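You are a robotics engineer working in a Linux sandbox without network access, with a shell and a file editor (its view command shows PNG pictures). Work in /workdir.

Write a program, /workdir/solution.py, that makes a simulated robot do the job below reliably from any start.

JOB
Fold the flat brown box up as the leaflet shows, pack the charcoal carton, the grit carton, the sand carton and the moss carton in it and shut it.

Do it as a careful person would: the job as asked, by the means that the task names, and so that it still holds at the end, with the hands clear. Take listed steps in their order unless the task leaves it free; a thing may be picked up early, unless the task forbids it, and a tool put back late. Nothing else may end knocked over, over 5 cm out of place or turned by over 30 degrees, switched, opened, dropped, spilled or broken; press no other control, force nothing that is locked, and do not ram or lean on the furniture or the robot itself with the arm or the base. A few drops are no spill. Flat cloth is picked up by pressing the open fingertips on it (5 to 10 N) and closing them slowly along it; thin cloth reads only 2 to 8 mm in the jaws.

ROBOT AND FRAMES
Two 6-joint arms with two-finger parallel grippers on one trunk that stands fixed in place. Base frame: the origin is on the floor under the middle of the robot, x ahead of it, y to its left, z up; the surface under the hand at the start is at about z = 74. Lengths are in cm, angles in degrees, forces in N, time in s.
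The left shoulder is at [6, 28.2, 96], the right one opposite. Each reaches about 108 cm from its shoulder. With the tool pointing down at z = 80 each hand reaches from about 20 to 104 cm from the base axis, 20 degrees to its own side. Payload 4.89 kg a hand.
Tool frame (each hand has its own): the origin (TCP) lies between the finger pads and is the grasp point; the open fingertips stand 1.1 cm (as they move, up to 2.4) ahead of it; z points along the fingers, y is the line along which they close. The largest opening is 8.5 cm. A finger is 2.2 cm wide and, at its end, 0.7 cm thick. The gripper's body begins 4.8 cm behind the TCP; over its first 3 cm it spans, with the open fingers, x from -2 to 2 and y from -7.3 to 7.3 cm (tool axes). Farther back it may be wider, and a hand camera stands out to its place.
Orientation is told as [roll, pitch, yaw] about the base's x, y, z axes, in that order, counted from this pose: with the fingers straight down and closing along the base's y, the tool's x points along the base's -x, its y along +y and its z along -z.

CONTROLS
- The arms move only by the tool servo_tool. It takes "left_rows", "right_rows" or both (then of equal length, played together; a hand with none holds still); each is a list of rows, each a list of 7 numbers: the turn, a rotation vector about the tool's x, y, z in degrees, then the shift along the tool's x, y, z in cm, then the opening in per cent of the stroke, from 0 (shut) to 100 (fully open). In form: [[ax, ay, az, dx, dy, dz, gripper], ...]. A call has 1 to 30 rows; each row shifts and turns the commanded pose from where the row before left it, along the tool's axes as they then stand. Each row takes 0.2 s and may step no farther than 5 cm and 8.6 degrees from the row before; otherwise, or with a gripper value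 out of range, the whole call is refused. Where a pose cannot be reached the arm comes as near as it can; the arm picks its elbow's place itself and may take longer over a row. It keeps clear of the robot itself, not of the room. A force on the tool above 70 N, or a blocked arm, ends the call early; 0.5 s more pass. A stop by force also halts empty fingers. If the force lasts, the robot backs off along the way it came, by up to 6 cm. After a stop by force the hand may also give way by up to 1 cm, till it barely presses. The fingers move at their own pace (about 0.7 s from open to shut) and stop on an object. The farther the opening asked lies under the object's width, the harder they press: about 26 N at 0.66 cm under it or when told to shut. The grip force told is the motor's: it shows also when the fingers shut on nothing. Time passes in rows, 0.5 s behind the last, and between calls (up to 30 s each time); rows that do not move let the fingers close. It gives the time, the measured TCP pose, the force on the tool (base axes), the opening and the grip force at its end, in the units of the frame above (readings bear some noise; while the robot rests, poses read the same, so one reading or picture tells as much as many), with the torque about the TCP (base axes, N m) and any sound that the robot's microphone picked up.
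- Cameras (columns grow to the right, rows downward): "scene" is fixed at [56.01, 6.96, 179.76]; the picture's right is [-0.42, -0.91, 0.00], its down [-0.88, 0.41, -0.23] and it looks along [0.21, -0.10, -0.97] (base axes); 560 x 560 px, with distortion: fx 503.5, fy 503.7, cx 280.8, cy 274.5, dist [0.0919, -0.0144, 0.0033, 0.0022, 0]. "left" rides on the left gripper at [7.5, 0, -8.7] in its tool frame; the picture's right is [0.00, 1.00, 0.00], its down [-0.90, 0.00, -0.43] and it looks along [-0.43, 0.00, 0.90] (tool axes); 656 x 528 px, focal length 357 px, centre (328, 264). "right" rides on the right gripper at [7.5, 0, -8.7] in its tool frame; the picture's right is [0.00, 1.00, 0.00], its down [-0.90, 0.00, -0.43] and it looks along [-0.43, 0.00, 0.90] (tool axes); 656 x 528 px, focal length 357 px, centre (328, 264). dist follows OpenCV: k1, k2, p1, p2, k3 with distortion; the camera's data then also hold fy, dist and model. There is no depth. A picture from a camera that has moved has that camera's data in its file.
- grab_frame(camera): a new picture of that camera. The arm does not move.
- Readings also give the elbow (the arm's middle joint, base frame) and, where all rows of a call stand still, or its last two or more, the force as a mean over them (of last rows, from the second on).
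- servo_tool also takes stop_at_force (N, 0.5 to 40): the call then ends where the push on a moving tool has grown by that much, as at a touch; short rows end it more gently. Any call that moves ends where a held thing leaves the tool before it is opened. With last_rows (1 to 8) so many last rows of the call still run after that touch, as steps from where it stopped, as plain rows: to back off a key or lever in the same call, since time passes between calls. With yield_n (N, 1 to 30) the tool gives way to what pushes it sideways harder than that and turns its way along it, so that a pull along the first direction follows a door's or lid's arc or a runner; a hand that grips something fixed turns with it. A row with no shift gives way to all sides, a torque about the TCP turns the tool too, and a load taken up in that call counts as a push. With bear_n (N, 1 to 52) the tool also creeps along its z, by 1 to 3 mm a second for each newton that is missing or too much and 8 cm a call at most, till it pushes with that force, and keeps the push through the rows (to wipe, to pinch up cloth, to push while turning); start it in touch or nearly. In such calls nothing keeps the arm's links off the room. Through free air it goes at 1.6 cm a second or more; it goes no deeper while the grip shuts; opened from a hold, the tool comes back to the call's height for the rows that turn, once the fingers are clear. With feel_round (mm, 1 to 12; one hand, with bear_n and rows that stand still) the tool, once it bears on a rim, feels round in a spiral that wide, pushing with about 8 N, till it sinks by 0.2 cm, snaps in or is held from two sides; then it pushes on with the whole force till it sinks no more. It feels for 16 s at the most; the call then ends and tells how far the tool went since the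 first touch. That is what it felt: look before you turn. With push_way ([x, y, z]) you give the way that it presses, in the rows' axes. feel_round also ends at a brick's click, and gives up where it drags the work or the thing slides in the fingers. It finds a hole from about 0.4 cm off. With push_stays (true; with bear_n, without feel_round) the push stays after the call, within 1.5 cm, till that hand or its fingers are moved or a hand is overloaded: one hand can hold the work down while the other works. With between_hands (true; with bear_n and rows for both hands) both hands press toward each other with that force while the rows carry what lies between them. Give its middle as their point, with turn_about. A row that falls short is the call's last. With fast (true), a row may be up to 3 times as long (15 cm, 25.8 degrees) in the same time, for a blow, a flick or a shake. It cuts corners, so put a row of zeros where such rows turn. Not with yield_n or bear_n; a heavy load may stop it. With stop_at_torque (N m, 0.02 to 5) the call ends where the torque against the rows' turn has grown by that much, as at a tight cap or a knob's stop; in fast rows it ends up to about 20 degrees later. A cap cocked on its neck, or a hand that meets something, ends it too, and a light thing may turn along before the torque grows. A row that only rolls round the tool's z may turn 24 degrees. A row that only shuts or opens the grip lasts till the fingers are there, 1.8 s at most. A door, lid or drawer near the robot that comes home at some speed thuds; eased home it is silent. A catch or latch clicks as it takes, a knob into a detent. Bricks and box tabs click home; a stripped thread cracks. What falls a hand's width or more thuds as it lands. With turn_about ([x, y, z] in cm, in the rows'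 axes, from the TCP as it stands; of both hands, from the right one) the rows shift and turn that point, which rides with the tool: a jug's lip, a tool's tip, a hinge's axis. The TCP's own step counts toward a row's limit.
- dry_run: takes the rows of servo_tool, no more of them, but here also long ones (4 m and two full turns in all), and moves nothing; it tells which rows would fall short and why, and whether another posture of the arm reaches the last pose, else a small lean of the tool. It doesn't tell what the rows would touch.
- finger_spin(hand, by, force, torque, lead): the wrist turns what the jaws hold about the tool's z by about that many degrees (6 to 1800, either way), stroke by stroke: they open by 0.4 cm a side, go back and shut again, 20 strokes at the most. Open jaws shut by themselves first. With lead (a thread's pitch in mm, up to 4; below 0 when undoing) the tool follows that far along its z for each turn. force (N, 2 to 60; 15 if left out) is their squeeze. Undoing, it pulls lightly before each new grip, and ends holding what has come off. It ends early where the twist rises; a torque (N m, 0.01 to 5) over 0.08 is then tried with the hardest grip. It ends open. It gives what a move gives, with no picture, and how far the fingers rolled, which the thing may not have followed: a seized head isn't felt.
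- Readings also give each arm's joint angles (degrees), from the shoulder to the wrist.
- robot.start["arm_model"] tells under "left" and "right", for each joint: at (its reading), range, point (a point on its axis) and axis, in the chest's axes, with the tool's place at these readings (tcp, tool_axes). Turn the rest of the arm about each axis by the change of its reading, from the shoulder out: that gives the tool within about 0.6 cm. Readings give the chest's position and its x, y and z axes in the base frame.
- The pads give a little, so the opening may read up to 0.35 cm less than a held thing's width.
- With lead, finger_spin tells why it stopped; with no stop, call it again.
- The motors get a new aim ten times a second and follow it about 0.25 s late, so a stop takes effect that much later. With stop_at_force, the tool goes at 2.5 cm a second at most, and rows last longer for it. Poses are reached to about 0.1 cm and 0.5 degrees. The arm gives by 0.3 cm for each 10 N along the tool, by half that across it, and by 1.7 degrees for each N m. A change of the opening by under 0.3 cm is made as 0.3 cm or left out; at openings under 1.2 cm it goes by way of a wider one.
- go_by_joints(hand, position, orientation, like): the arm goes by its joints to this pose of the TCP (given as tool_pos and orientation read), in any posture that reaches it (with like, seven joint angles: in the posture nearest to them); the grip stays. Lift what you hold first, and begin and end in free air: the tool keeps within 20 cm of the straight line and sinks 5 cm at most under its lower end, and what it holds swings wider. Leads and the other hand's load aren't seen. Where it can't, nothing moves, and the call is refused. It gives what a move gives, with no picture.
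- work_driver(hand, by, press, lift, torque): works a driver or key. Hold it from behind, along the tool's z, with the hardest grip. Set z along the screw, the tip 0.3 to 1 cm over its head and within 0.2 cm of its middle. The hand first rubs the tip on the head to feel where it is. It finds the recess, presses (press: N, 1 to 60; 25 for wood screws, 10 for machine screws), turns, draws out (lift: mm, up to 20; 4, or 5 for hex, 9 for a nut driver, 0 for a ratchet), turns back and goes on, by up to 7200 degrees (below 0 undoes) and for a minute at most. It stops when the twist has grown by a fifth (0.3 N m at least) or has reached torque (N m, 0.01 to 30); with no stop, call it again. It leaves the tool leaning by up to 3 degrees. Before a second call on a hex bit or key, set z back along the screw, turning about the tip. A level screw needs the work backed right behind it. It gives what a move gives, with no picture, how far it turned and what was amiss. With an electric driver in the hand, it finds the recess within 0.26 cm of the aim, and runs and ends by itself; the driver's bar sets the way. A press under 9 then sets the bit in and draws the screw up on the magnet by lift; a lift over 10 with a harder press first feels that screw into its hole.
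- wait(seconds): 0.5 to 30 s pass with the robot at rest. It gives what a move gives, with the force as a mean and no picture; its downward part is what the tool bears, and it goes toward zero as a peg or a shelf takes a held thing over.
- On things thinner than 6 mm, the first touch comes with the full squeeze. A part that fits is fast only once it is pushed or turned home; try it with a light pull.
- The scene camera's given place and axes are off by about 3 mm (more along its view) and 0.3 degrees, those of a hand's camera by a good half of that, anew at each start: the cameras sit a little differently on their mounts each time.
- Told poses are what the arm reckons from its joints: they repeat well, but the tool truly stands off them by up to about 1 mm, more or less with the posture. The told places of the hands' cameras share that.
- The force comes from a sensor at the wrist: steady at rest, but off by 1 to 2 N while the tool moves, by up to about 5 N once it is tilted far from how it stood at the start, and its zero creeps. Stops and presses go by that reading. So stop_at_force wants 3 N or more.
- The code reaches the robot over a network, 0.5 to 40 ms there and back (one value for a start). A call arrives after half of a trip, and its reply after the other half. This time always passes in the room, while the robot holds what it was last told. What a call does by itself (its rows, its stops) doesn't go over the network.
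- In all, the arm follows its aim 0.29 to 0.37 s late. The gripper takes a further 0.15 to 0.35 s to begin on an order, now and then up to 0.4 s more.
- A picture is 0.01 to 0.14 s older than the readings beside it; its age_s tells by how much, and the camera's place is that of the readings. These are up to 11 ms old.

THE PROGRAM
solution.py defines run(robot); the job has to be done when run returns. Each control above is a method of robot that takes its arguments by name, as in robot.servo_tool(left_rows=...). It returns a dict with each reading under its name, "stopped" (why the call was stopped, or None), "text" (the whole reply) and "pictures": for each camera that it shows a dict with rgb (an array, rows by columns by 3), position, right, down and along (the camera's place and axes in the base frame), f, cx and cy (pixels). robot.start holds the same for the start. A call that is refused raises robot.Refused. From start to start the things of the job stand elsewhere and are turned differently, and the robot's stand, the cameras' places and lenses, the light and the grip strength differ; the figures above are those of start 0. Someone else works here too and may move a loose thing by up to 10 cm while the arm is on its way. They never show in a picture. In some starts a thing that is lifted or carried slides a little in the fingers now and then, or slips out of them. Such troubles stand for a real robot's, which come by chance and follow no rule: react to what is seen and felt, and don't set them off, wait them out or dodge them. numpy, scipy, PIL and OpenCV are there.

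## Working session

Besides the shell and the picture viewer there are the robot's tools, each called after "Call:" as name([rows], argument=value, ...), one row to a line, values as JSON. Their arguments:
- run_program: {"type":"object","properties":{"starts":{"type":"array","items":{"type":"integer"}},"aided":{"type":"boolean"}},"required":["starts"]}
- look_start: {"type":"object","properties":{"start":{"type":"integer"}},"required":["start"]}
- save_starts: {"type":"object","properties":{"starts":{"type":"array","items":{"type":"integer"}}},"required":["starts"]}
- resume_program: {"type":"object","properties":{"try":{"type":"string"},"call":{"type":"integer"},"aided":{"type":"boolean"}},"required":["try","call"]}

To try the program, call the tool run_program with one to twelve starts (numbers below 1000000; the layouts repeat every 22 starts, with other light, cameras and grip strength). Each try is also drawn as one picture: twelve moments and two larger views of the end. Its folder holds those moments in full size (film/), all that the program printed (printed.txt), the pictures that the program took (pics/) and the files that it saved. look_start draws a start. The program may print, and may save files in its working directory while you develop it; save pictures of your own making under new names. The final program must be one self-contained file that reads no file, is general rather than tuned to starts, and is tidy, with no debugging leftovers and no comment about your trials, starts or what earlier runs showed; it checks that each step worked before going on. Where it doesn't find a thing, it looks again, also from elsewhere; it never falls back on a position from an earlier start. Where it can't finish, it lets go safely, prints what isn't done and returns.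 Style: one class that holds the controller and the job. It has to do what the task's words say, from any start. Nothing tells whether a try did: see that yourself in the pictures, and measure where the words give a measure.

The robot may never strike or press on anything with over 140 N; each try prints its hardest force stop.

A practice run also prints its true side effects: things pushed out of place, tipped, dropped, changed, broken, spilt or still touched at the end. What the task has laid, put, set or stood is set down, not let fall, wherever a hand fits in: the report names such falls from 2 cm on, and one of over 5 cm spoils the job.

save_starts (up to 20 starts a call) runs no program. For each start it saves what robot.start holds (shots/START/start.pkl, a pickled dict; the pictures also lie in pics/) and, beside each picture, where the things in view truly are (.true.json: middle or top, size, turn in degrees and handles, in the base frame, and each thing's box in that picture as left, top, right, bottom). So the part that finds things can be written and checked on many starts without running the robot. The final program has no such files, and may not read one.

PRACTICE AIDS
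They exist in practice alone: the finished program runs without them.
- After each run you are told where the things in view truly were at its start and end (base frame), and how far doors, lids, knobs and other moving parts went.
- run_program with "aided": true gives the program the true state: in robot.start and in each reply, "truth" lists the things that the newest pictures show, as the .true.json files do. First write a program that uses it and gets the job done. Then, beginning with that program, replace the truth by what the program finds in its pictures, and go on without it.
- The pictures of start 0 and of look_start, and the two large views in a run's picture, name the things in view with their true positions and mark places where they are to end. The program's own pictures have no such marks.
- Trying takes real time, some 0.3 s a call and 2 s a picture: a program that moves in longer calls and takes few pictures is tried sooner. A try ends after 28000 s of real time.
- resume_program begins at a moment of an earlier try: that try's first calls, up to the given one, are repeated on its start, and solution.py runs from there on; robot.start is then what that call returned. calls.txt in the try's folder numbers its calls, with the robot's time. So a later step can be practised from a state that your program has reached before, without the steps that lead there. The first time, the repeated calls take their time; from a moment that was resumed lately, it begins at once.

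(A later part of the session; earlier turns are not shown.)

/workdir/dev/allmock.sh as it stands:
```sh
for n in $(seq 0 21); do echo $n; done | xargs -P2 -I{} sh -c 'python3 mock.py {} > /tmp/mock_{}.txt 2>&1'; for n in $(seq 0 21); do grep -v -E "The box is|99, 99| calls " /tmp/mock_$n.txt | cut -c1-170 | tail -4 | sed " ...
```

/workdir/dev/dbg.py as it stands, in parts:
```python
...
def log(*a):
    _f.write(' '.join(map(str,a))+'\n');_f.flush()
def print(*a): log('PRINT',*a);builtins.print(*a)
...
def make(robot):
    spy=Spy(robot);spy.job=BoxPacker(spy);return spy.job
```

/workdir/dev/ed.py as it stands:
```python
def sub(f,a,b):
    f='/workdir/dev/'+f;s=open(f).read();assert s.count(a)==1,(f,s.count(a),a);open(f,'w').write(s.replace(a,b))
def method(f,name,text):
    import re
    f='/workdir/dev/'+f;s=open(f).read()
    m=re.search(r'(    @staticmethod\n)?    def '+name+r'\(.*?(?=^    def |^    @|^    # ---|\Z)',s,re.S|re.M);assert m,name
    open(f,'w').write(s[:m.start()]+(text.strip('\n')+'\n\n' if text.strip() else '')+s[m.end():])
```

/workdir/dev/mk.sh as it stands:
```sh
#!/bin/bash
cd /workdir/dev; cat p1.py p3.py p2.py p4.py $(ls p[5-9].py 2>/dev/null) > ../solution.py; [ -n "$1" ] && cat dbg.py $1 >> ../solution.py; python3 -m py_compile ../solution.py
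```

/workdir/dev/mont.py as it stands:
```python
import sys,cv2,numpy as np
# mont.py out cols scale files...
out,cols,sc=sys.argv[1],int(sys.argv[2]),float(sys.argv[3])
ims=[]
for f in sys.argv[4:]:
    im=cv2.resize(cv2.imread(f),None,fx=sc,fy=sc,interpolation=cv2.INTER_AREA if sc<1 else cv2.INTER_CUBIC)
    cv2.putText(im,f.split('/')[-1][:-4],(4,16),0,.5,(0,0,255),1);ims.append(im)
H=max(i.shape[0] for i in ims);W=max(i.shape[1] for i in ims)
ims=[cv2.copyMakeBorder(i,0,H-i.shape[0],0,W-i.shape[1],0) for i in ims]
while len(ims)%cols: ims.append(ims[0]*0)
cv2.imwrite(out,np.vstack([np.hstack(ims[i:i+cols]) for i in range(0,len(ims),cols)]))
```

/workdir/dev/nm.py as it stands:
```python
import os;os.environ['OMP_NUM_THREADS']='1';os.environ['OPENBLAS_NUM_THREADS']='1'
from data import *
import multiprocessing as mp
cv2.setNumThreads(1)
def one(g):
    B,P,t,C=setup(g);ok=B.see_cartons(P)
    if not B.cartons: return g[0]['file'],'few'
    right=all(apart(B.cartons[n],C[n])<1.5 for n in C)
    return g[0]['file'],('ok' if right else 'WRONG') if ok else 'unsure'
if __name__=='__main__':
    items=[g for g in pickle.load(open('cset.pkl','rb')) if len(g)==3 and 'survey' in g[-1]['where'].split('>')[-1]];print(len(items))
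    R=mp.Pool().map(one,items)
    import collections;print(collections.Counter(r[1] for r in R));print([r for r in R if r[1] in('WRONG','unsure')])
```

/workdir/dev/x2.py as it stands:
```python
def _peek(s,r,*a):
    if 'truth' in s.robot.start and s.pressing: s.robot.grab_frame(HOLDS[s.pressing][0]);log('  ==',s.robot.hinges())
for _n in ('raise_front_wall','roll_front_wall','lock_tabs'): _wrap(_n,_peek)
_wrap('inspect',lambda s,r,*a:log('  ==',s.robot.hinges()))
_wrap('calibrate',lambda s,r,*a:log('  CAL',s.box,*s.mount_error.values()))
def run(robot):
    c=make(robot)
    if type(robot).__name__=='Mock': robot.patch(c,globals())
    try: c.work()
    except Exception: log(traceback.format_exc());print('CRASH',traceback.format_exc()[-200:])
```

```bash
cd /workdir/dev; cat mock.py; head -30 /tmp/mock_21.txt | cut -c1-200
```

```text
import sys,os,json,importlib.util
from kin import *
from common import load,truth
class Mock:
    class Refused(Exception): pass
    def __init__(s,n):
        s.start=load(n);s.T=truth(n);s.start['truth']=list(s.T.values());s.F=min(t['centre'][1] for c in ['scene','left','right'] for t in json.load(open(f'/workdir/shots/{n}/pics/000_{c}.true.json'))['things'] if t['name']=='finial');s.n=0;s.t=0;s.st={};s.mock=True
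        if len(sys.argv)>3: s.T['flat brown box'].update(centre=[float(sys.argv[2]),float(sys.argv[3]),74.15],yaw=180)
        for h in('left','right'):
            s.st[h]=dict(p=np.array(s.start[h+'_tool_pos']),R=Rot.from_euler('xyz',s.start[h+'_orientation'],degrees=True).as_matrix()@R0,g=100,q=np.array(s.start[h+'_joint angles'])[IDX])
    def reply(s):
        r=dict(s.start,pictures={},time_s=round(s.t,1),text='')
        for h,d in s.st.items():
            r[h+'_tool_pos']=list(d['p']);r[h+'_orientation']=list(Rot.from_matrix(d['R']@R0).as_euler('xyz',degrees=True));r[h+'_width']=d['g']*.085
            q=list(d['q']);q.insert(2,0);r[h+'_joint angles']=q
        f=sys._getframe();seen=[]
        while f:
            n,L=f.f_code.co_name,f.f_locals
            if n=='raise_front_wall' and 'zero' in L: r['left_force']=[0,5,0]
            if n=='raise_back_wall': r['left_force']=[0,0,10]
            if n=='press': r[L['hand']+'_force']=[0,0,35]
            if n=='lift_edge' and 'zero' in L: r[L['hand']+'_force']=list(L['out']*20)
            if n=='roll_front_wall' and 'pull' in L: r['left_width']=.9
            if n=='pick' and 'position' in L: r[L['hand']+'_width']=L['span']
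            seen.append(n);f=f.f_back
        return r
    def servo_tool(s,left_rows=None,right_rows=None,**kw):
        s.n+=1;rows={h:r for h,r in(('left',left_rows),('right',right_rows)) if r};n=len(next(iter(rows.values())));assert 1<=n<=30 and all(len(r)==n for r in rows.values())
        worst=99;err=0;el=180;low=999;w5=1;wall=99;tab=99
        for i in range(n):
            for h in rows:
                r=np.array(rows[h][i]);d=s.st[h];assert np.linalg.norm(r[:3])<=8.6 and np.linalg.norm(r[3:6])<=5 and 0<=r[6]<=100,r
                d['p']=d['p']+d['R']@r[3:6];d['R']=d['R']@Rot.from_rotvec(r[:3],degrees=True).as_matrix();d['g']=r[6]
                d['q'],e=ik(h,d['p'],d['R'],d['q']);err=max(err,e);el=min(el,d['q'][2]);w5=min(w5,abs(np.sin(np.radians(d['q'][4]))))
            S={h:spheres(h,d['q'],d['g']) for h,d in s.st.items()}
            worst=min(worst,gap(S['left'],S['right']))
            wall=min(wall,(S['right'][:,1]-S['right'][:,3]).min()-s.F+111)
            for a in S.values():
                a=a[(a[:,3]>1.5)&(a[:,0]+a[:,3]>59)]
                if len(a): tab=min(tab,(a[:,2]-a[:,3]).min()-74)
            low=min(low,gap(S['left'],np.array([(x+5*(int(sys.argv[1]) in(4,7,16)),s.F+3.1,z,1) for x in(81.8,86.4,91,95.6) for z in range(75,90,2)])))
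        if low<1:
            PO=np.array([(x+5*(int(sys.argv[1]) in(4,7,16)),s.F+3.1,z,1) for x in(81.8,86.4,91,95.6) for z in range(75,90,2)]);g=[gap(a[None],PO) for a in S['left']];i=int(np.argmin(g));d=s.st['left']
            print('   PART',i,len(g),round(g[i],1),S['left'][i].round(1),'tool',(d['R'].T@(S['left'][i][:3]-d['p'])).round(1),'posts y',s.F+3.1)
        s.t+=.2*n+.5
        if worst<1.2 or err>.1 or el<16 or low<2.5 or w5<.3 or wall<3 or tab<.5:
            import traceback
            st=[f'{f.name}:{f.lineno}' for f in traceback.extract_stack()[3:-3] if f.name!='wrapped']
            print(f'call {s.n} {list(rows)} gap {worst:.1f} err {err:.1f} elbow {el:.0f} post {low:.1f} w5 {w5:.2f} wall {wall:.0f} tab {tab:.1f}',' '.join(st),[d['q'].round().tolist() for d in s.st.values()] if err>.1 else [d['p'].round().tolist() for d in s.st.values()] if worst<1.5 else '')
        return s.reply()
    def wait(s,seconds): s.t+=seconds;return s.reply()
    def grab_frame(s,camera): return dict(truth=s.start['truth'],pictures={camera:s.start['pictures'][camera]},stopped=None,text='')
    def patch(s,c,G):
        b=s.T['flat brown box'];S=dict(box=np.array([*b['centre'][:2],G['wrap'](b['yaw']-180)]));C={k[:-7]:np.array([*t['centre'][:2],t['yaw']]) for k,t in s.T.items() if 'carton' in k}
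        s.c=c;c.look=lambda *a:[None]*len(a);c.calibrate=lambda p:0
        c.mat_near=66.5 if int(sys.argv[1]) in(4,7,16) else 61.8;c.mat_left=s.F-8.3
        def see_box(p,spread=0):
            if c.bench is None: c.box=S['box']
            elif spread==35: c.box=c.box+.8*(c.bench-c.box)
            return True
        def see_cartons(p): c.cartons={k:v.copy() for k,v in C.items()};return True
        c.see_box=see_box;c.see_cartons=see_cartons;c.fit_carton=lambda p,q:(q,0,1)
        f=c.shift_carton
        def shift(n,g,goal): f(n,g,goal);s.notes.append(f"{n[:2]}:{g[0][0]}{np.degrees(np.arcsin(g[1][2,0])):.0f}"+('L' if g[2]>5 else '')+('' if c.in_box(goal) else f'>({goal[0]:.0f},{goal[1]:.0f})'));C[n]=np.array(goal)
        c.shift_carton=shift;s.notes=[];c.clicks=2
        for k,v in dict(fit=lambda *a:(a[3],99,1),stands=lambda *a,**k:True,hide_packed=lambda p:p,lid_tilt=lambda p:0).items(): setattr(c,k,v)
if __name__=='__main__':
    os.makedirs('/tmp/mock',exist_ok=True);os.chdir('/tmp/mock')
    sp=importlib.util.spec_from_file_location('sol','/workdir/solution.py');m=importlib.util.module_from_spec(sp);sp.loader.exec_module(m)
    r=Mock(int(sys.argv[1]));m.run(r);print(sys.argv[1],'calls',r.n,'t',round(r.t),*r.notes)
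CRASH on.py", line 588, in spot_colour
    alike = ((picture["colour"][..., None, :] - hues) ** 2 @ (1, 4)).argmin(-1) == 0
              ~~~~~~~^^^^^^^^^^
TypeError: 'NoneType' object is not subscriptable

21 calls 137 t 326 ch:l0 ch:l0
```

```bash
cd /workdir/dev; python - <<'E'
from ed import *
sub('mock.py',"            seen.append(n)","            if n=='carry': r[L['hand']+'_width']=L['span']\n            seen.append(n)")
E
./mk.sh x2.py; timeout 560 bash allmock.sh 2>&1 | tail -30 | cut -c1-160; ./mk.sh; cp ../solution.py final_v4.py
```

```text
15: call 138 ['left'] gap 44.1 err 0.0 elbow 59 post 2.1 w5 1.00 wall 31 tab 6.6 attempt:1211 pack:909 shift:65 shift_carton:827 pick:745 go:233 
15: call 139 ['left'] gap 44.9 err 0.0 elbow 61 post 2.1 w5 1.00 wall 31 tab 4.1 attempt:1211 pack:909 shift:65 shift_carton:827 pick:746 
15: call 141 ['left'] gap 13.0 err 0.0 elbow 52 post 2.4 w5 1.00 wall 31 tab 7.3 attempt:1211 pack:909 shift:65 shift_carton:829 carry:778 
```

```bash
cd /workdir/dev; head -20 data.py | cut -c1-200; timeout 575 python nm.py 2>&1 | tail -4 | cut -c1-1500
```

```text
import glob,os,sys,time
from common import *
exec(''.join(open(f'/workdir/dev/{f}').read() for f in ['p1.py','p3.py','p2.py','p4.py']+sorted(os.path.basename(g) for g in glob.glob('/workdir/dev/p[5-9].py'))))
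np.set_printoptions(precision=2,suppress=True,linewidth=200)
def groups(run):
    L=pickle.load(open(run+'/pics.pkl','rb'));fs=sorted(f for f in glob.glob(run+'/pics/*.png'));fs=fs[len(fs)-len(L):];G=[]
    for e,f in zip(L,fs):
        assert e['cam'] in f,(e['cam'],f)
        e['file']=f
        if G and G[-1][-1]['n']==e['n']-1 and e['cam'] not in [g['cam'] for g in G[-1]]: G[-1].append(e)
        else: G.append([e])
    return G
def setup(g):
    B=BoxPacker.__new__(BoxPacker);e=g[-1]
    B.width=lambda h:e['width'][h];B.box=e['box'].copy();B.creases=e['creases'];B.packed=e['packed'];B.mat_near,B.mat_left=e['mat'];B.cartons={}
    P=[B.analyse(loadpic(x['file']),x['cam']) for x in g];B.pressing=e.get('pressing');B.clicks=e.get('clicks')
    if 'mount' in e: P=[B.remount(p,e['mount'][p['camera']]) for p in P]
    if B.mat_near is None: B.measure_mat(P[:2])
    T=e['T'];b=T.get('flat brown box')
    return B,P,(np.array([*b['centre'][:2],wrap(b['yaw']-180)]) if b else None),{k[:-7]:np.array([*t['centre'][:2],t['yaw']]) for k,t in T.items() if 'carton' in k}
335
Counter({'ok': 311, 'few': 24})
[]
```

```bash
cd /workdir/dev; cmp ../solution.py final_v4.py
```

```text
(no output)
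```

Call:
run_program(starts=[1122,1137,1129,303,298,246])

```text
start 1122: the program ran to its end; ended at 498 s after 229 calls; force stops 0; side effects: none; picture: runs/102_start1122/film.png
truly, at the start (base frame, cm): flat brown box middle [81.8, -15.7, 74.2], turned -174.0 degrees; charcoal carton middle [79.8, 17.4, 75.0], turned 56.0 degrees; flat brown box inside top [81.8, -15.8, 74.3], turned -174.0 degrees; grit carton middle [97.6, 10.4, 75.0], turned -100.0 degrees; sand carton middle [80.7, 7.9, 75.0], turned 39.0 degrees; moss carton middle [68.8, 11.4, 75.0], turned 173.0 degrees; flat brown box right back ear middle [71.7, -28.0, 74.2], turned to -0.0 degrees (shut 90.0, open 0.0); flat brown box right side middle [70.5, -16.8, 74.2], turned to -0.0 degrees (shut 90.0, open 0.0); finial middle [68.2, 33.4, 75.4], turned -90.0 degrees; flat brown box back wall middle [82.9, -27.0, 74.2], turned to -0.1 degrees (shut 90.0, open 0.0); flat brown box right lid wing middle [73.8, -39.1, 74.1], turned to -0.0 degrees (shut 90.0, open 0.0); finial middle [72.8, 33.4, 75.4], turned -90.0 degrees; finial middle [68.2, 38.0, 75.4], turned -90.0 degrees; flat brown box lid middle [84.0, -37.7, 74.1], turned to 0.1 degrees (shut 90.0, open 0.0); finial middle [72.8, 38.0, 75.4], turned -90.0 degrees; corner post middle [81.8, 36.5, 81.9], turned -90.0 degrees
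truly, at the end (base frame, cm): flat brown box middle [69.9, -9.0, 74.1], turned -180.0 degrees; flat brown box lid middle [69.9, -9.7, 79.5], turned to 91.9 degrees (shut 90.0, open 0.0); flat brown box wall top middle [69.8, -0.7, 79.5], turned to 87.0 degrees (shut 90.0, open 0.0); flat brown box right lid wing middle [61.7, -9.4, 77.5], turned to 90.1 degrees (shut 90.0, open 0.0); flat brown box right side middle [61.2, -9.1, 76.8], turned to 89.9 degrees (shut 90.0, open 0.0); flat brown box lid flap middle [69.8, -1.5, 77.4], turned to 87.8 degrees (shut 90.0, open 0.0); flat brown box back wall middle [69.9, -17.8, 76.8], turned to 87.6 degrees (shut 90.0, open 0.0); flat brown box right back ear middle [64.2, -17.4, 76.8], turned to 89.5 degrees (shut 90.0, open 0.0); flat brown box inner wall middle [69.8, -1.0, 76.9], turned to 92.2 degrees (shut 90.0, open 0.0); flat brown box left lid wing middle [78.0, -9.3, 77.5], turned to 91.1 degrees (shut 90.0, open 0.0); flat brown box front wall middle [69.8, -0.3, 76.8], turned to 89.5 degrees (shut 90.0, open 0.0); flat brown box right front ear middle [64.1, -0.7, 76.8], turned to 89.6 degrees (shut 90.0, open 0.0); flat brown box left side middle [78.5, -9.0, 76.8], turned to 90.2 degrees (shut 90.0, open 0.0)
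truly, parts that move: flat brown box right back ear turns from 90 (shut) to 0 (open) degrees: -0 at the start, -78.8 to 166.7 on the way, 89.5 at the end; flat brown box right side turns from 90 (shut) to 0 (open) degrees: -0 at the start, -0.6 to 161.2 on the way, 89.9 at the end; flat brown box back wall turns from 90 (shut) to 0 (open) degrees: -0.1 at the start, -0.2 to 90.8 on the way, 87.6 at the end; flat brown box right lid wing turns from 90 (shut) to 0 (open) degrees: -0 at the start, -0.2 to 167.6 on the way, 90.1 at the end; flat brown box lid turns from 90 (shut) to 0 (open) degrees: 0.1 at the start, -2.2 to 92.2 on the way, 91.9 at the end; flat brown box inner wall turns from 90 (shut) to 0 (open) degrees: 0 at the start, -0.7 to 110.3 on the way, 92.2 at the end; flat brown box wall top turns from 90 (shut) to 0 (open) degrees: -0 at the start, -0 to 97.8 on the way, 87 at the end; flat brown box front wall turns from 90 (shut) to 0 (open) degrees: 0 at the start, 0 to 90.5 on the way, 89.5 at the end
The box is folded, packed and shut.

start 1137: the program ran to its end; ended at 558 s after 277 calls; force stops 0; side effects: none; picture: runs/102_start1137/film.png
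truly, at the start (base frame, cm): flat brown box middle [77.3, -26.6, 74.1], turned 164.0 degrees; charcoal carton middle [72.6, 2.4, 75.0], turned 73.0 degrees; flat brown box inside top [77.2, -26.8, 74.3], turned 164.0 degrees; grit carton middle [83.2, 16.6, 75.0], turned 156.0 degrees; sand carton middle [86.4, 3.0, 75.0], turned -106.0 degrees; moss carton middle [93.0, 15.2, 75.0], turned 97.0 degrees; finial middle [68.2, 23.4, 75.4], turned -90.0 degrees; finial middle [68.2, 28.0, 75.4], turned -90.0 degrees; finial middle [72.8, 23.4, 75.4], turned -90.0 degrees; finial middle [72.8, 28.0, 75.4], turned -90.0 degrees; corner post middle [81.8, 26.5, 81.9], turned -90.0 degrees; corner post middle [86.4, 26.5, 81.9], turned -90.0 degrees; flat brown box right back ear middle [63.3, -34.2, 74.1], turned to 0.0 degrees (shut 90.0, open 0.0); flat brown box right lid wing middle [61.2, -45.3, 74.1], turned to 0.0 degrees (shut 90.0, open 0.0); top frame middle [72.2, 42.2, 74.5], turned -90.0 degrees; corner post middle [91.0, 26.5, 81.9], turned -90.0 degrees
truly, at the end (base frame, cm): flat brown box middle [69.8, -13.8, 74.1], turned -176.0 degrees; flat brown box lid middle [69.9, -14.6, 79.6], turned to 91.4 degrees (shut 90.0, open 0.0); flat brown box wall top middle [69.2, -5.5, 79.5], turned to 85.6 degrees (shut 90.0, open 0.0); flat brown box right lid wing middle [61.7, -14.8, 77.5], turned to 90.6 degrees (shut 90.0, open 0.0); flat brown box right side middle [61.2, -14.5, 76.8], turned to 90.0 degrees (shut 90.0, open 0.0); flat brown box lid flap middle [69.3, -6.3, 77.5], turned to 88.2 degrees (shut 90.0, open 0.0); flat brown box back wall middle [70.5, -22.6, 76.8], turned to 87.5 degrees (shut 90.0, open 0.0); flat brown box right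 back ear middle [64.7, -22.6, 76.8], turned to 89.5 degrees (shut 90.0, open 0.0); flat brown box left lid wing middle [78.0, -13.6, 77.5], turned to 92.1 degrees (shut 90.0, open 0.0); flat brown box inner wall middle [69.3, -5.9, 76.9], turned to 93.6 degrees (shut 90.0, open 0.0); flat brown box front wall middle [69.2, -5.2, 76.8], turned to 89.5 degrees (shut 90.0, open 0.0); flat brown box right front ear middle [63.5, -5.9, 76.8], turned to 89.6 degrees (shut 90.0, open 0.0); flat brown box left side middle [78.5, -13.2, 76.8], turned to 90.0 degrees (shut 90.0, open 0.0); finial middle [68.2, 23.4, 75.4], turned -90.0 degrees; finial middle [72.8, 23.4, 75.4], turned -90.0 degrees; leaflet middle [110.6, -15.6, 87.3], turned -76.0 degrees
truly, parts that move: flat brown box right back ear turns from 90 (shut) to 0 (open) degrees: 0 at the start, -78.8 to 165.5 on the way, 89.5 at the end; flat brown box right lid wing turns from 90 (shut) to 0 (open) degrees: 0 at the start, 0 to 168.8 on the way, 90.6 at the end; flat brown box back wall turns from 90 (shut) to 0 (open) degrees: -0 at the start, -0.4 to 90.7 on the way, 87.5 at the end; flat brown box left back ear turns from 90 (shut) to 0 (open) degrees: 0 at the start, -78.9 to 168 on the way, 89.5 at the end; flat brown box lid turns from 90 (shut) to 0 (open) degrees: 0 at the start, -2 to 91.9 on the way, 91.4 at the end; flat brown box right side turns from 90 (shut) to 0 (open) degrees: 0 at the start, -0.2 to 161.4 on the way, 90 at the end; flat brown box right front ear turns from 90 (shut) to 0 (open) degrees: -0 at the start, -78.8 to 164.5 on the way, 89.6 at the end; flat brown box left lid wing turns from 90 (shut) to 0 (open) degrees: 0 at the start, 0 to 171.7 on the way, 92.1 at the end
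The box is folded, packed and shut.

start 1129: the program ran to its end; ended at 614 s after 295 calls; force stops 0; side effects: none; picture: runs/102_start1129/film.png
truly, at the start (base frame, cm): flat brown box middle [83.4, -17.4, 74.1], turned -164.0 degrees; charcoal carton middle [73.6, 8.0, 75.0], turned -117.0 degrees; flat brown box inside top [83.4, -17.5, 74.3], turned -164.0 degrees; grit carton middle [87.6, 18.1, 75.0], turned -14.0 degrees; sand carton middle [93.6, 7.9, 75.0], turned 78.0 degrees; moss carton middle [72.9, 20.7, 75.0], turned 161.0 degrees; flat brown box right front ear middle [69.5, -9.5, 74.1], turned to -0.0 degrees (shut 90.0, open 0.0); flat brown box right side middle [72.5, -20.4, 74.1], turned to -0.0 degrees (shut 90.0, open 0.0); finial middle [73.2, 33.0, 75.4], turned -90.0 degrees; finial middle [73.2, 28.4, 75.4], turned -90.0 degrees; finial middle [77.8, 33.0, 75.4], turned -90.0 degrees; finial middle [77.8, 28.4, 75.4], turned -90.0 degrees; flat brown box right back ear middle [75.5, -31.2, 74.1], turned to 0.0 degrees (shut 90.0, open 0.0); corner post middle [86.8, 31.5, 81.9], turned -90.0 degrees; top frame middle [77.2, 47.2, 74.5], turned -90.0 degrees; flat brown box front wall middle [80.4, -6.4, 74.1], turned to -0.0 degrees (shut 90.0, open 0.0)
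truly, at the end (base frame, cm): flat brown box middle [74.7, -8.6, 74.1], turned -179.0 degrees; flat brown box lid middle [74.7, -9.4, 79.7], turned to 90.9 degrees (shut 90.0, open 0.0); flat brown box wall top middle [74.7, -0.3, 79.5], turned to 88.6 degrees (shut 90.0, open 0.0); flat brown box right lid wing middle [66.6, -9.0, 77.6], turned to 90.5 degrees (shut 90.0, open 0.0); flat brown box right side middle [66.1, -8.7, 76.8], turned to 90.1 degrees (shut 90.0, open 0.0); flat brown box lid flap middle [74.7, -1.1, 77.7], turned to 88.6 degrees (shut 90.0, open 0.0); flat brown box back wall middle [74.8, -17.4, 76.8], turned to 87.5 degrees (shut 90.0, open 0.0); flat brown box right back ear middle [69.1, -17.0, 76.8], turned to 89.5 degrees (shut 90.0, open 0.0); flat brown box left lid wing middle [82.9, -8.9, 77.6], turned to 91.7 degrees (shut 90.0, open 0.0); flat brown box inner wall middle [74.7, -0.7, 76.9], turned to 90.6 degrees (shut 90.0, open 0.0); flat brown box front wall middle [74.7, 0.0, 76.8], turned to 89.5 degrees (shut 90.0, open 0.0); flat brown box right front ear middle [68.9, -0.4, 76.8], turned to 89.6 degrees (shut 90.0, open 0.0); flat brown box left side middle [83.4, -8.6, 76.8], turned to 89.9 degrees (shut 90.0, open 0.0); finial middle [73.2, 28.4, 75.4], turned -90.0 degrees; finial middle [77.8, 28.4, 75.4], turned -90.0 degrees; leaflet middle [118.0, -30.7, 87.3], turned -88.0 degrees
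truly, parts that move: flat brown box right front ear turns from 90 (shut) to 0 (open) degrees: -0 at the start, -78.9 to 163.6 on the way, 89.6 at the end; flat brown box right side turns from 90 (shut) to 0 (open) degrees: -0 at the start, -0.5 to 161.3 on the way, 90.1 at the end; flat brown box right back ear turns from 90 (shut) to 0 (open) degrees: 0 at the start, -78.9 to 164.3 on the way, 89.5 at the end; flat brown box front wall turns from 90 (shut) to 0 (open) degrees: -0 at the start, -0 to 90.5 on the way, 89.5 at the end; flat brown box right lid wing turns from 90 (shut) to 0 (open) degrees: 0 at the start, -0.2 to 168.6 on the way, 90.5 at the end; flat brown box inner wall turns from 90 (shut) to 0 (open) degrees: -0 at the start, -0.6 to 99.5 on the way, 90.6 at the end; flat brown box back wall turns from 90 (shut) to 0 (open) degrees: -0 at the start, -0.5 to 90.5 on the way, 87.5 at the end; flat brown box wall top turns from 90 (shut) to 0 (open) degrees: -0 at the start, -0 to 97.6 on the way, 88.6 at the end
The box is folded, packed and shut.

start 303: the program ran to its end; ended at 438 s after 202 calls; force stops 0; side effects: none; picture: runs/102_start303/film.png
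truly, at the start (base frame, cm): flat brown box middle [80.2, -7.4, 74.2], turned 174.0 degrees; charcoal carton middle [66.6, 17.3, 75.0], turned 89.0 degrees; flat brown box inside top [80.2, -7.6, 74.3], turned 174.0 degrees; grit carton middle [83.5, 19.6, 75.0], turned -45.0 degrees; sand carton middle [81.2, 35.5, 75.0], turned -126.0 degrees; moss carton middle [99.5, 21.7, 75.0], turned -151.0 degrees; finial middle [68.2, 43.4, 75.4], turned -90.0 degrees; finial middle [68.2, 48.0, 75.4], turned -90.0 degrees; finial middle [72.8, 43.4, 75.4], turned -90.0 degrees; finial middle [72.8, 48.0, 75.4], turned -90.0 degrees; corner post middle [81.8, 46.5, 81.9], turned -90.0 degrees; flat brown box right back ear middle [67.8, -17.5, 74.2], turned to -0.0 degrees (shut 90.0, open 0.0); flat brown box right side middle [68.9, -6.3, 74.2], turned to -0.0 degrees (shut 90.0, open 0.0); corner post middle [86.4, 46.5, 81.9], turned -90.0 degrees; flat brown box right lid wing middle [67.8, -28.8, 74.1], turned to -0.0 degrees (shut 90.0, open 0.0); flat brown box right front ear middle [70.1, 4.9, 74.2], turned to 0.0 degrees (shut 90.0, open 0.0)
truly, at the end (base frame, cm): flat brown box middle [70.8, -11.2, 74.1], turned 178.0 degrees; charcoal carton middle [66.6, 17.3, 75.0], turned 89.0 degrees; flat brown box inside top [70.8, -11.4, 74.3], turned 178.0 degrees; grit carton middle [83.5, 19.6, 75.0], turned -45.0 degrees; sand carton middle [81.2, 35.5, 75.0], turned -126.0 degrees; moss carton middle [99.5, 21.7, 75.0], turned -151.0 degrees; flat brown box inner wall middle [71.0, -1.7, 79.8], turned to 70.7 degrees (shut 90.0, open 0.0); flat brown box wall top middle [71.1, 0.8, 78.6], turned to 38.5 degrees (shut 90.0, open 0.0); flat brown box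 left front ear middle [76.7, -3.0, 76.8], turned to 89.6 degrees (shut 90.0, open 0.0); flat brown box left back ear middle [76.2, -19.8, 76.8], turned to 88.1 degrees (shut 90.0, open 0.0); flat brown box left side middle [79.4, -11.5, 76.8], turned to 90.8 degrees (shut 90.0, open 0.0); flat brown box right back ear middle [64.9, -19.4, 76.8], turned to 89.4 degrees (shut 90.0, open 0.0); flat brown box front wall middle [71.1, -0.9, 76.2], turned to 51.2 degrees (shut 90.0, open 0.0); flat brown box right side middle [62.2, -11.0, 76.8], turned to 90.9 degrees (shut 90.0, open 0.0); flat brown box right front ear middle [65.3, -2.6, 76.8], turned to 88.2 degrees (shut 90.0, open 0.0); flat brown box back wall middle [70.4, -22.5, 74.2], turned to 0.1 degrees (shut 90.0, open 0.0)
truly, parts that move: flat brown box right back ear turns from 90 (shut) to 0 (open) degrees: -0 at the start, -78.9 to 166.5 on the way, 89.4 at the end; flat brown box right side turns from 90 (shut) to 0 (open) degrees: -0 at the start, -0.1 to 161.2 on the way, 90.9 at the end; flat brown box right lid wing turns from 90 (shut) to 0 (open) degrees: -0 at the start, -0 to 0.5 on the way, 0.4 at the end; flat brown box right front ear turns from 90 (shut) to 0 (open) degrees: 0 at the start, -78.9 to 164 on the way, 88.2 at the end; flat brown box lid flap turns from 90 (shut) to 0 (open) degrees: -0 at the start, -0 to 0.4 on the way, 0.3 at the end; flat brown box lid turns from 90 (shut) to 0 (open) degrees: 0.1 at the start, -0.2 to 0.1 on the way, -0 at the end; flat brown box inner wall turns from 90 (shut) to 0 (open) degrees: 0 at the start, 0 to 118 on the way, 70.7 at the end; flat brown box wall top turns from 90 (shut) to 0 (open) degrees: -0 at the start, -0 to 90.3 on the way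, 38.5 at the end
Setback: the tabs did not click home.
Setback: the tabs did not click home.
Setback: the inner wall did not come down against the front wall.
Setback: the tabs did not click home.
Not done: raising the front wall and rolling it over till its tabs click, making room for the lid, raising the back wall, folding the wings and the flap in, packing the cartons, shutting the lid.

start 298: the program ran to its end; ended at 522 s after 239 calls; force stops 0; side effects: none; picture: runs/102_start298/film.png
truly, at the start (base frame, cm): flat brown box middle [75.6, -23.9, 74.1], turned -152.0 degrees; charcoal carton middle [76.5, 4.8, 75.0], turned 45.0 degrees; flat brown box inside top [75.6, -24.0, 74.3], turned -152.0 degrees; grit carton middle [89.1, 4.7, 75.0], turned -86.0 degrees; sand carton middle [76.5, 17.3, 75.0], turned 6.0 degrees; moss carton middle [97.2, -4.0, 75.0], turned 22.0 degrees; finial middle [68.2, 28.0, 75.4], turned -90.0 degrees; finial middle [68.2, 23.4, 75.4], turned -90.0 degrees; finial middle [72.8, 28.0, 75.4], turned -90.0 degrees; finial middle [72.8, 23.4, 75.4], turned -90.0 degrees; corner post middle [81.8, 26.5, 81.9], turned -90.0 degrees; flat brown box right side middle [65.6, -29.2, 74.1], turned to 0.0 degrees (shut 90.0, open 0.0); flat brown box right front ear middle [60.3, -19.3, 74.1], turned to -0.0 degrees (shut 90.0, open 0.0); corner post middle [86.4, 26.5, 81.9], turned -90.0 degrees; flat brown box right back ear middle [70.9, -39.1, 74.1], turned to 0.0 degrees (shut 90.0, open 0.0); flat brown box front wall middle [70.2, -13.9, 74.1], turned to -0.0 degrees (shut 90.0, open 0.0)
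truly, at the end (base frame, cm): flat brown box middle [69.5, -13.5, 74.1], turned -176.0 degrees; flat brown box lid middle [69.6, -14.2, 79.5], turned to 91.7 degrees (shut 90.0, open 0.0); flat brown box wall top middle [68.9, -5.2, 79.5], turned to 90.0 degrees (shut 90.0, open 0.0); flat brown box right lid wing middle [61.4, -14.5, 77.5], turned to 89.9 degrees (shut 90.0, open 0.0); flat brown box right side middle [60.9, -14.2, 76.8], turned to 90.2 degrees (shut 90.0, open 0.0); flat brown box lid flap middle [68.9, -6.0, 77.4], turned to 87.9 degrees (shut 90.0, open 0.0); flat brown box back wall middle [70.2, -22.2, 76.8], turned to 87.6 degrees (shut 90.0, open 0.0); flat brown box right back ear middle [64.5, -22.3, 76.8], turned to 89.5 degrees (shut 90.0, open 0.0); flat brown box left lid wing middle [77.7, -13.2, 77.5], turned to 91.1 degrees (shut 90.0, open 0.0); flat brown box inner wall middle [68.9, -5.5, 76.8], turned to 89.3 degrees (shut 90.0, open 0.0); flat brown box front wall middle [68.8, -4.8, 76.8], turned to 89.5 degrees (shut 90.0, open 0.0); flat brown box right front ear middle [63.2, -5.6, 76.8], turned to 89.6 degrees (shut 90.0, open 0.0); flat brown box left side middle [78.1, -12.8, 76.8], turned to 90.2 degrees (shut 90.0, open 0.0); finial middle [68.2, 23.4, 75.4], turned -90.0 degrees; finial middle [72.8, 23.4, 75.4], turned -90.0 degrees
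truly, parts that move: flat brown box right side turns from 90 (shut) to 0 (open) degrees: 0 at the start, -0.4 to 161.3 on the way, 90.2 at the end; flat brown box right front ear turns from 90 (shut) to 0 (open) degrees: -0 at the start, -78.8 to 167.1 on the way, 89.6 at the end; flat brown box right back ear turns from 90 (shut) to 0 (open) degrees: 0 at the start, -78.9 to 165.4 on the way, 89.5 at the end; flat brown box front wall turns from 90 (shut) to 0 (open) degrees: -0 at the start, -0 to 90.5 on the way, 89.5 at the end; flat brown box back wall turns from 90 (shut) to 0 (open) degrees: -0 at the start, -0.5 to 90.5 on the way, 87.6 at the end; flat brown box right lid wing turns from 90 (shut) to 0 (open) degrees: 0 at the start, 0 to 167.3 on the way, 89.9 at the end; flat brown box lid turns from 90 (shut) to 0 (open) degrees: 0 at the start, -1.9 to 92 on the way, 91.7 at the end; flat brown box inner wall turns from 90 (shut) to 0 (open) degrees: -0 at the start, -0 to 99.4 on the way, 89.3 at the end
The box is folded, packed and shut.

start 246: the program ran to its end; ended at 495 s after 243 calls; force stops 0; side effects: none; picture: runs/102_start246/film.png
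truly, at the start (base frame, cm): flat brown box middle [82.4, -21.9, 74.2], turned -160.0 degrees; charcoal carton middle [79.7, 8.8, 75.0], turned -121.0 degrees; flat brown box inside top [82.5, -22.0, 74.3], turned -160.0 degrees; grit carton middle [90.8, 4.3, 75.0], turned -106.0 degrees; sand carton middle [90.4, 20.4, 75.0], turned -145.0 degrees; moss carton middle [99.8, 6.5, 75.0], turned 72.0 degrees; finial middle [73.2, 28.4, 75.4], turned -90.0 degrees; finial middle [73.2, 33.0, 75.4], turned -90.0 degrees; finial middle [77.8, 28.4, 75.4], turned -90.0 degrees; finial middle [77.8, 33.0, 75.4], turned -90.0 degrees; corner post middle [86.8, 31.5, 81.9], turned -90.0 degrees; flat brown box right side middle [71.8, -25.7, 74.2], turned to -0.0 degrees (shut 90.0, open 0.0); top frame middle [77.2, 47.2, 74.5], turned -90.0 degrees; flat brown box right back ear middle [75.6, -36.3, 74.2], turned to -0.0 degrees (shut 90.0, open 0.0); corner post middle [91.4, 31.5, 81.9], turned -90.0 degrees; flat brown box right front ear middle [68.0, -15.1, 74.2], turned to 0.0 degrees (shut 90.0, open 0.0)
truly, at the end (base frame, cm): flat brown box middle [74.9, -8.7, 74.1], turned -180.0 degrees; flat brown box lid middle [74.9, -9.4, 79.6], turned to 91.5 degrees (shut 90.0, open 0.0); flat brown box wall top middle [74.9, -0.4, 79.5], turned to 87.1 degrees (shut 90.0, open 0.0); flat brown box right lid wing middle [66.7, -9.1, 77.5], turned to 89.4 degrees (shut 90.0, open 0.0); flat brown box right side middle [66.3, -8.8, 76.8], turned to 90.3 degrees (shut 90.0, open 0.0); flat brown box lid flap middle [74.9, -1.2, 77.5], turned to 88.1 degrees (shut 90.0, open 0.0); flat brown box back wall middle [75.0, -17.5, 76.8], turned to 87.5 degrees (shut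 90.0, open 0.0); flat brown box right back ear middle [69.3, -17.1, 76.8], turned to 89.5 degrees (shut 90.0, open 0.0); flat brown box left lid wing middle [83.1, -9.0, 77.5], turned to 91.0 degrees (shut 90.0, open 0.0); flat brown box inner wall middle [74.9, -0.7, 76.9], turned to 92.1 degrees (shut 90.0, open 0.0); flat brown box front wall middle [74.9, 0.0, 76.8], turned to 89.5 degrees (shut 90.0, open 0.0); flat brown box right front ear middle [69.2, -0.4, 76.8], turned to 89.6 degrees (shut 90.0, open 0.0); flat brown box left side middle [83.6, -8.6, 76.8], turned to 90.3 degrees (shut 90.0, open 0.0); finial middle [73.2, 28.4, 75.4], turned -90.0 degrees; finial middle [77.8, 28.4, 75.4], turned -90.0 degrees
truly, parts that move: flat brown box right side turns from 90 (shut) to 0 (open) degrees: -0 at the start, -0.3 to 161.1 on the way, 90.3 at the end; flat brown box right back ear turns from 90 (shut) to 0 (open) degrees: -0 at the start, -78.9 to 165.9 on the way, 89.5 at the end; flat brown box right front ear turns from 90 (shut) to 0 (open) degrees: 0 at the start, -43.9 to 164.8 on the way, 89.6 at the end; flat brown box right lid wing turns from 90 (shut) to 0 (open) degrees: -0 at the start, -0 to 166.8 on the way, 89.4 at the end; flat brown box back wall turns from 90 (shut) to 0 (open) degrees: -0.1 at the start, -0.2 to 90.8 on the way, 87.5 at the end; flat brown box inner wall turns from 90 (shut) to 0 (open) degrees: 0 at the start, -0.6 to 109.3 on the way, 92.1 at the end; flat brown box lid turns from 90 (shut) to 0 (open) degrees: 0.1 at the start, -1.6 to 91.9 on the way, 91.5 at the end; flat brown box wall top turns from 90 (shut) to 0 (open) degrees: -0 at the start, -0 to 97.9 on the way, 87.1 at the end
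The box is folded, packed and shut.
```

```bash
cd /workdir/runs/102_start303; sed -n 60,135p calls.txt | cut -c1-170; ls pics | grep png | tr '\n' ' '
```

```text
60 146.1 s servo_tool
61 148.2 s servo_tool
62 150.0 s servo_tool
63 150.0 s grab_frame
64 152.2 s servo_tool
65 153.5 s servo_tool
66 155.0 s servo_tool
67 156.0 s servo_tool
68 159.9 s servo_tool
69 163.4 s servo_tool
70 165.9 s servo_tool
71 169.9 s servo_tool
72 174.9 s servo_tool
73 176.6 s servo_tool
74 178.4 s servo_tool
75 179.4 s servo_tool
76 180.5 s servo_tool
77 181.5 s servo_tool
78 182.6 s servo_tool
79 184.8 s servo_tool
80 186.7 s servo_tool
81 188.7 s servo_tool
82 190.1 s servo_tool
83 191.4 s servo_tool
84 193.1 s servo_tool
85 194.4 s servo_tool
86 200.6 s servo_tool
87 206.5 s servo_tool
88 213.2 s servo_tool
89 214.7 s servo_tool
90 216.9 s servo_tool
91 219.3 s servo_tool
92 220.8 s servo_tool
93 222.3 s servo_tool
94 223.8 s servo_tool
95 227.4 s servo_tool
96 227.4 s grab_frame
97 227.5 s grab_frame
98 227.6 s grab_frame
99 234.2 s servo_tool
100 238.3 s servo_tool
101 239.2 s servo_tool
102 240.9 s servo_tool
103 240.9 s grab_frame
104 240.9 s grab_frame
105 244.3 s servo_tool
106 249.8 s servo_tool
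107 250.9 s servo_tool
108 252.6 s servo_tool
109 254.4 s servo_tool
110 256.2 s servo_tool
111 259.1 s servo_tool
112 260.9 s servo_tool
113 262.4 s servo_tool
114 263.6 s servo_tool
115 264.9 s servo_tool
116 266.4 s servo_tool
117 267.6 s servo_tool
118 269.3 s servo_tool
119 270.6 s servo_tool
120 276.9 s servo_tool
121 282.7 s servo_tool
122 289.4 s servo_tool
123 290.9 s servo_tool
124 293.2 s servo_tool
125 295.6 s servo_tool
126 297.0 s servo_tool
127 298.5 s servo_tool
128 300.0 s servo_tool
129 303.7 s servo_tool
130 303.7 s grab_frame
131 303.8 s grab_frame
132 303.8 s grab_frame
133 310.2 s servo_tool
134 314.3 s servo_tool
135 315.2 s servo_tool
000_left.png 000_right.png 000_scene.png 002_left.png 003_right.png 004_scene.png 007_left.png 008_right.png 010_left.png 011_right.png 017_left.png 018_right.png 019_scene.png 025_right.png 026_scene.png 053_right.png 064_right.png 072_left.png 073_scene.png 083_left.png 123_left.png 124_right.png 125_scene.png 131_left.png 132_scene.png 161_left.png 162_right.png 163_scene.png 168_left.png 169_scene.png 175_left.png 176_scene.png 203_left.png 204_right.png 205_scene.png 210_left.png 211_scene.png 
```

View /workdir/runs/102_start303/film.png

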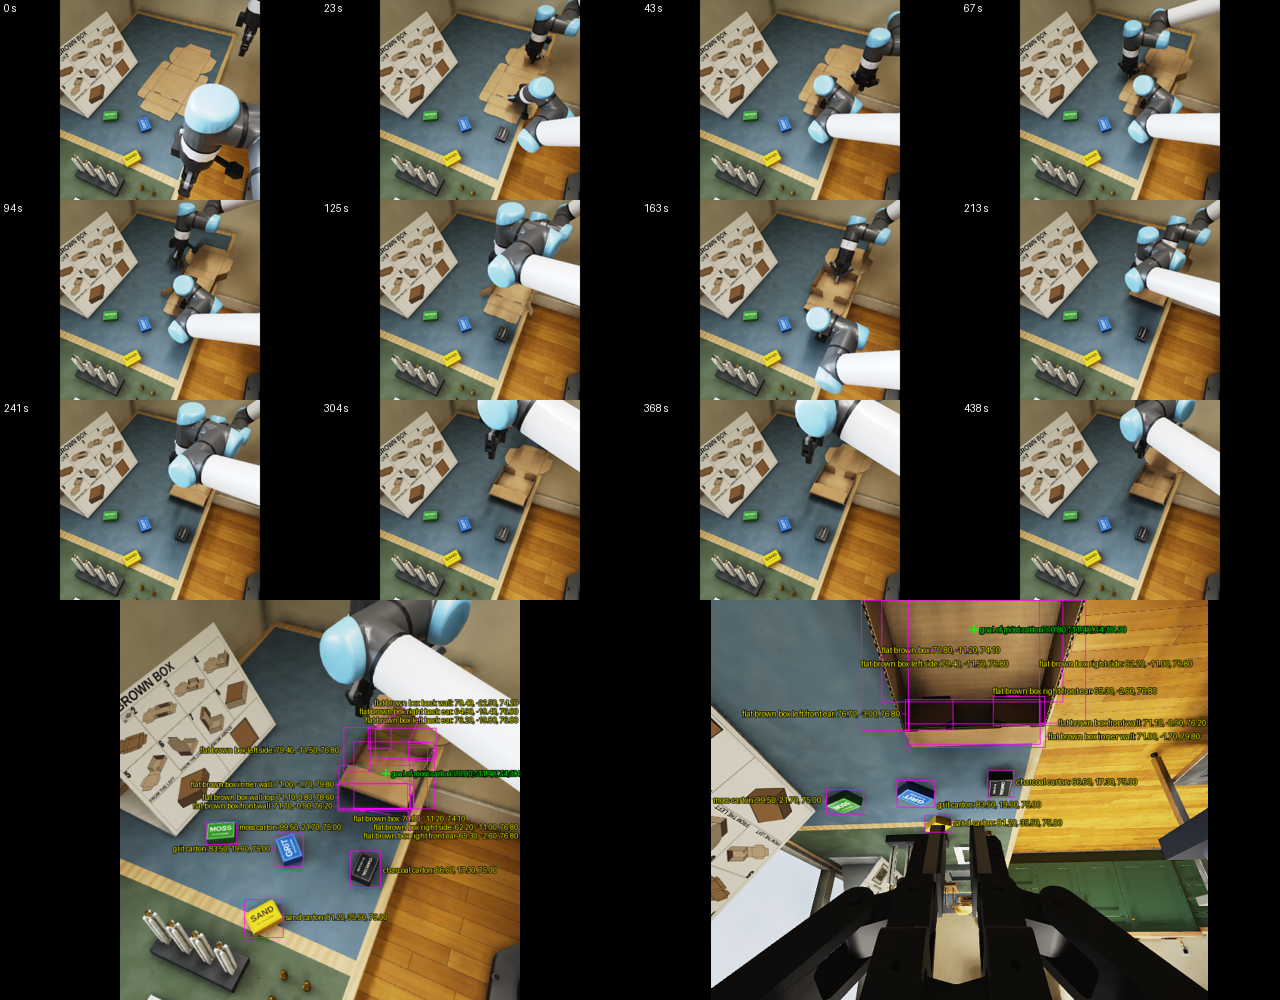

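```bash
cd /workdir/dev; cat > x4.py <<'E'
def run(robot):
    c=make(robot)
    try:
        for s in (c.get_bearings,c.pull_blank,c.raise_sides,c.fold_ears,c.fold_front_wall): s()
        print('locked')
    except Exception: log(traceback.format_exc());print('CRASH',traceback.format_exc()[-200:])
E
./mk.sh x4.py; python mont.py a.png 3 0.7 ../runs/102_start303/pics/{002_left,003_right,072_left,073_scene,083_left,131_left}.png
```

```text
(no output)
```

View /workdir/dev/a.png

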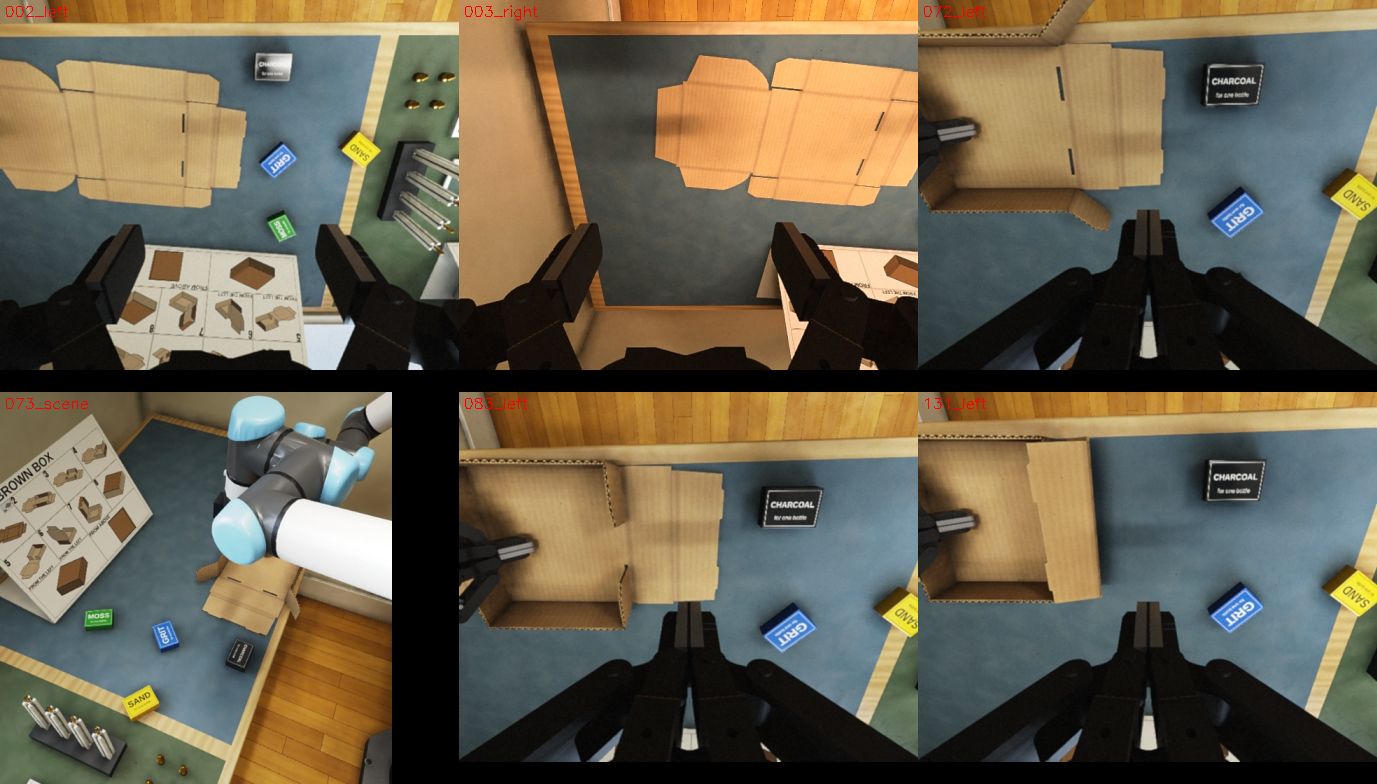

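Call:
resume_program(try="102_start303", call=1, aided=true)

```text
start 303: the program ran to its end; ended at 208 s after 91 calls; force stops 0; side effects: kit box is still touched; picture: runs/103_start303/film.png
truly, at the start (base frame, cm): flat brown box middle [80.2, -7.4, 74.2], turned 174.0 degrees; charcoal carton middle [66.6, 17.3, 75.0], turned 89.0 degrees; flat brown box inside top [80.2, -7.6, 74.3], turned 174.0 degrees; grit carton middle [83.5, 19.6, 75.0], turned -45.0 degrees; sand carton middle [81.2, 35.5, 75.0], turned -126.0 degrees; moss carton middle [99.5, 21.7, 75.0], turned -151.0 degrees; finial middle [68.2, 43.4, 75.4], turned -90.0 degrees; finial middle [68.2, 48.0, 75.4], turned -90.0 degrees; finial middle [72.8, 43.4, 75.4], turned -90.0 degrees; finial middle [72.8, 48.0, 75.4], turned -90.0 degrees; corner post middle [81.8, 46.5, 81.9], turned -90.0 degrees; flat brown box right back ear middle [67.8, -17.5, 74.2], turned to -0.0 degrees (shut 90.0, open 0.0); flat brown box right side middle [68.9, -6.3, 74.2], turned to -0.0 degrees (shut 90.0, open 0.0); corner post middle [86.4, 46.5, 81.9], turned -90.0 degrees; flat brown box right lid wing middle [67.8, -28.8, 74.1], turned to -0.0 degrees (shut 90.0, open 0.0); flat brown box right front ear middle [70.1, 4.9, 74.2], turned to 0.0 degrees (shut 90.0, open 0.0)
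truly, at the end (base frame, cm): flat brown box middle [70.0, -10.6, 74.1], turned 179.0 degrees; charcoal carton middle [66.6, 17.3, 75.0], turned 89.0 degrees; flat brown box inside top [70.0, -10.8, 74.3], turned 179.0 degrees; grit carton middle [83.5, 19.6, 75.0], turned -45.0 degrees; sand carton middle [81.2, 35.5, 75.0], turned -126.0 degrees; moss carton middle [99.5, 21.7, 75.0], turned -151.0 degrees; flat brown box wall top middle [70.2, -2.2, 79.5], turned to 90.1 degrees (shut 90.0, open 0.0); flat brown box inner wall middle [70.1, -2.6, 76.8], turned to 89.2 degrees (shut 90.0, open 0.0); flat brown box front wall middle [70.2, -1.9, 76.8], turned to 89.5 degrees (shut 90.0, open 0.0); flat brown box left back ear middle [75.5, -19.0, 76.8], turned to 90.3 degrees (shut 90.0, open 0.0); flat brown box right back ear middle [64.1, -18.8, 76.8], turned to 89.5 degrees (shut 90.0, open 0.0); flat brown box back wall middle [69.8, -21.9, 74.2], turned to 0.3 degrees (shut 90.0, open 0.0); flat brown box right front ear middle [64.5, -2.1, 76.8], turned to 89.6 degrees (shut 90.0, open 0.0); flat brown box left front ear middle [75.8, -2.4, 76.8], turned to 89.6 degrees (shut 90.0, open 0.0); flat brown box left side middle [78.6, -10.8, 76.8], turned to 90.4 degrees (shut 90.0, open 0.0); flat brown box right side middle [61.4, -10.4, 76.8], turned to 90.4 degrees (shut 90.0, open 0.0)
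truly, parts that move: flat brown box right back ear turns from 90 (shut) to 0 (open) degrees: -0 at the start, -78.9 to 166.7 on the way, 89.5 at the end; flat brown box right side turns from 90 (shut) to 0 (open) degrees: -0 at the start, -0.3 to 161.2 on the way, 90.4 at the end; flat brown box right lid wing turns from 90 (shut) to 0 (open) degrees: -0 at the start, -0 to 0.8 on the way, 0.8 at the end; flat brown box right front ear turns from 90 (shut) to 0 (open) degrees: 0 at the start, -78.9 to 164.3 on the way, 89.6 at the end; flat brown box lid flap turns from 90 (shut) to 0 (open) degrees: -0 at the start, -0 to 0.4 on the way, 0.4 at the end; flat brown box lid turns from 90 (shut) to 0 (open) degrees: 0.1 at the start, -0.2 to 0.1 on the way, -0.2 at the end; flat brown box inner wall turns from 90 (shut) to 0 (open) degrees: 0 at the start, 0 to 109.3 on the way, 89.2 at the end; flat brown box wall top turns from 90 (shut) to 0 (open) degrees: -0 at the start, -0 to 98.3 on the way, 90.1 at the end
locked
```

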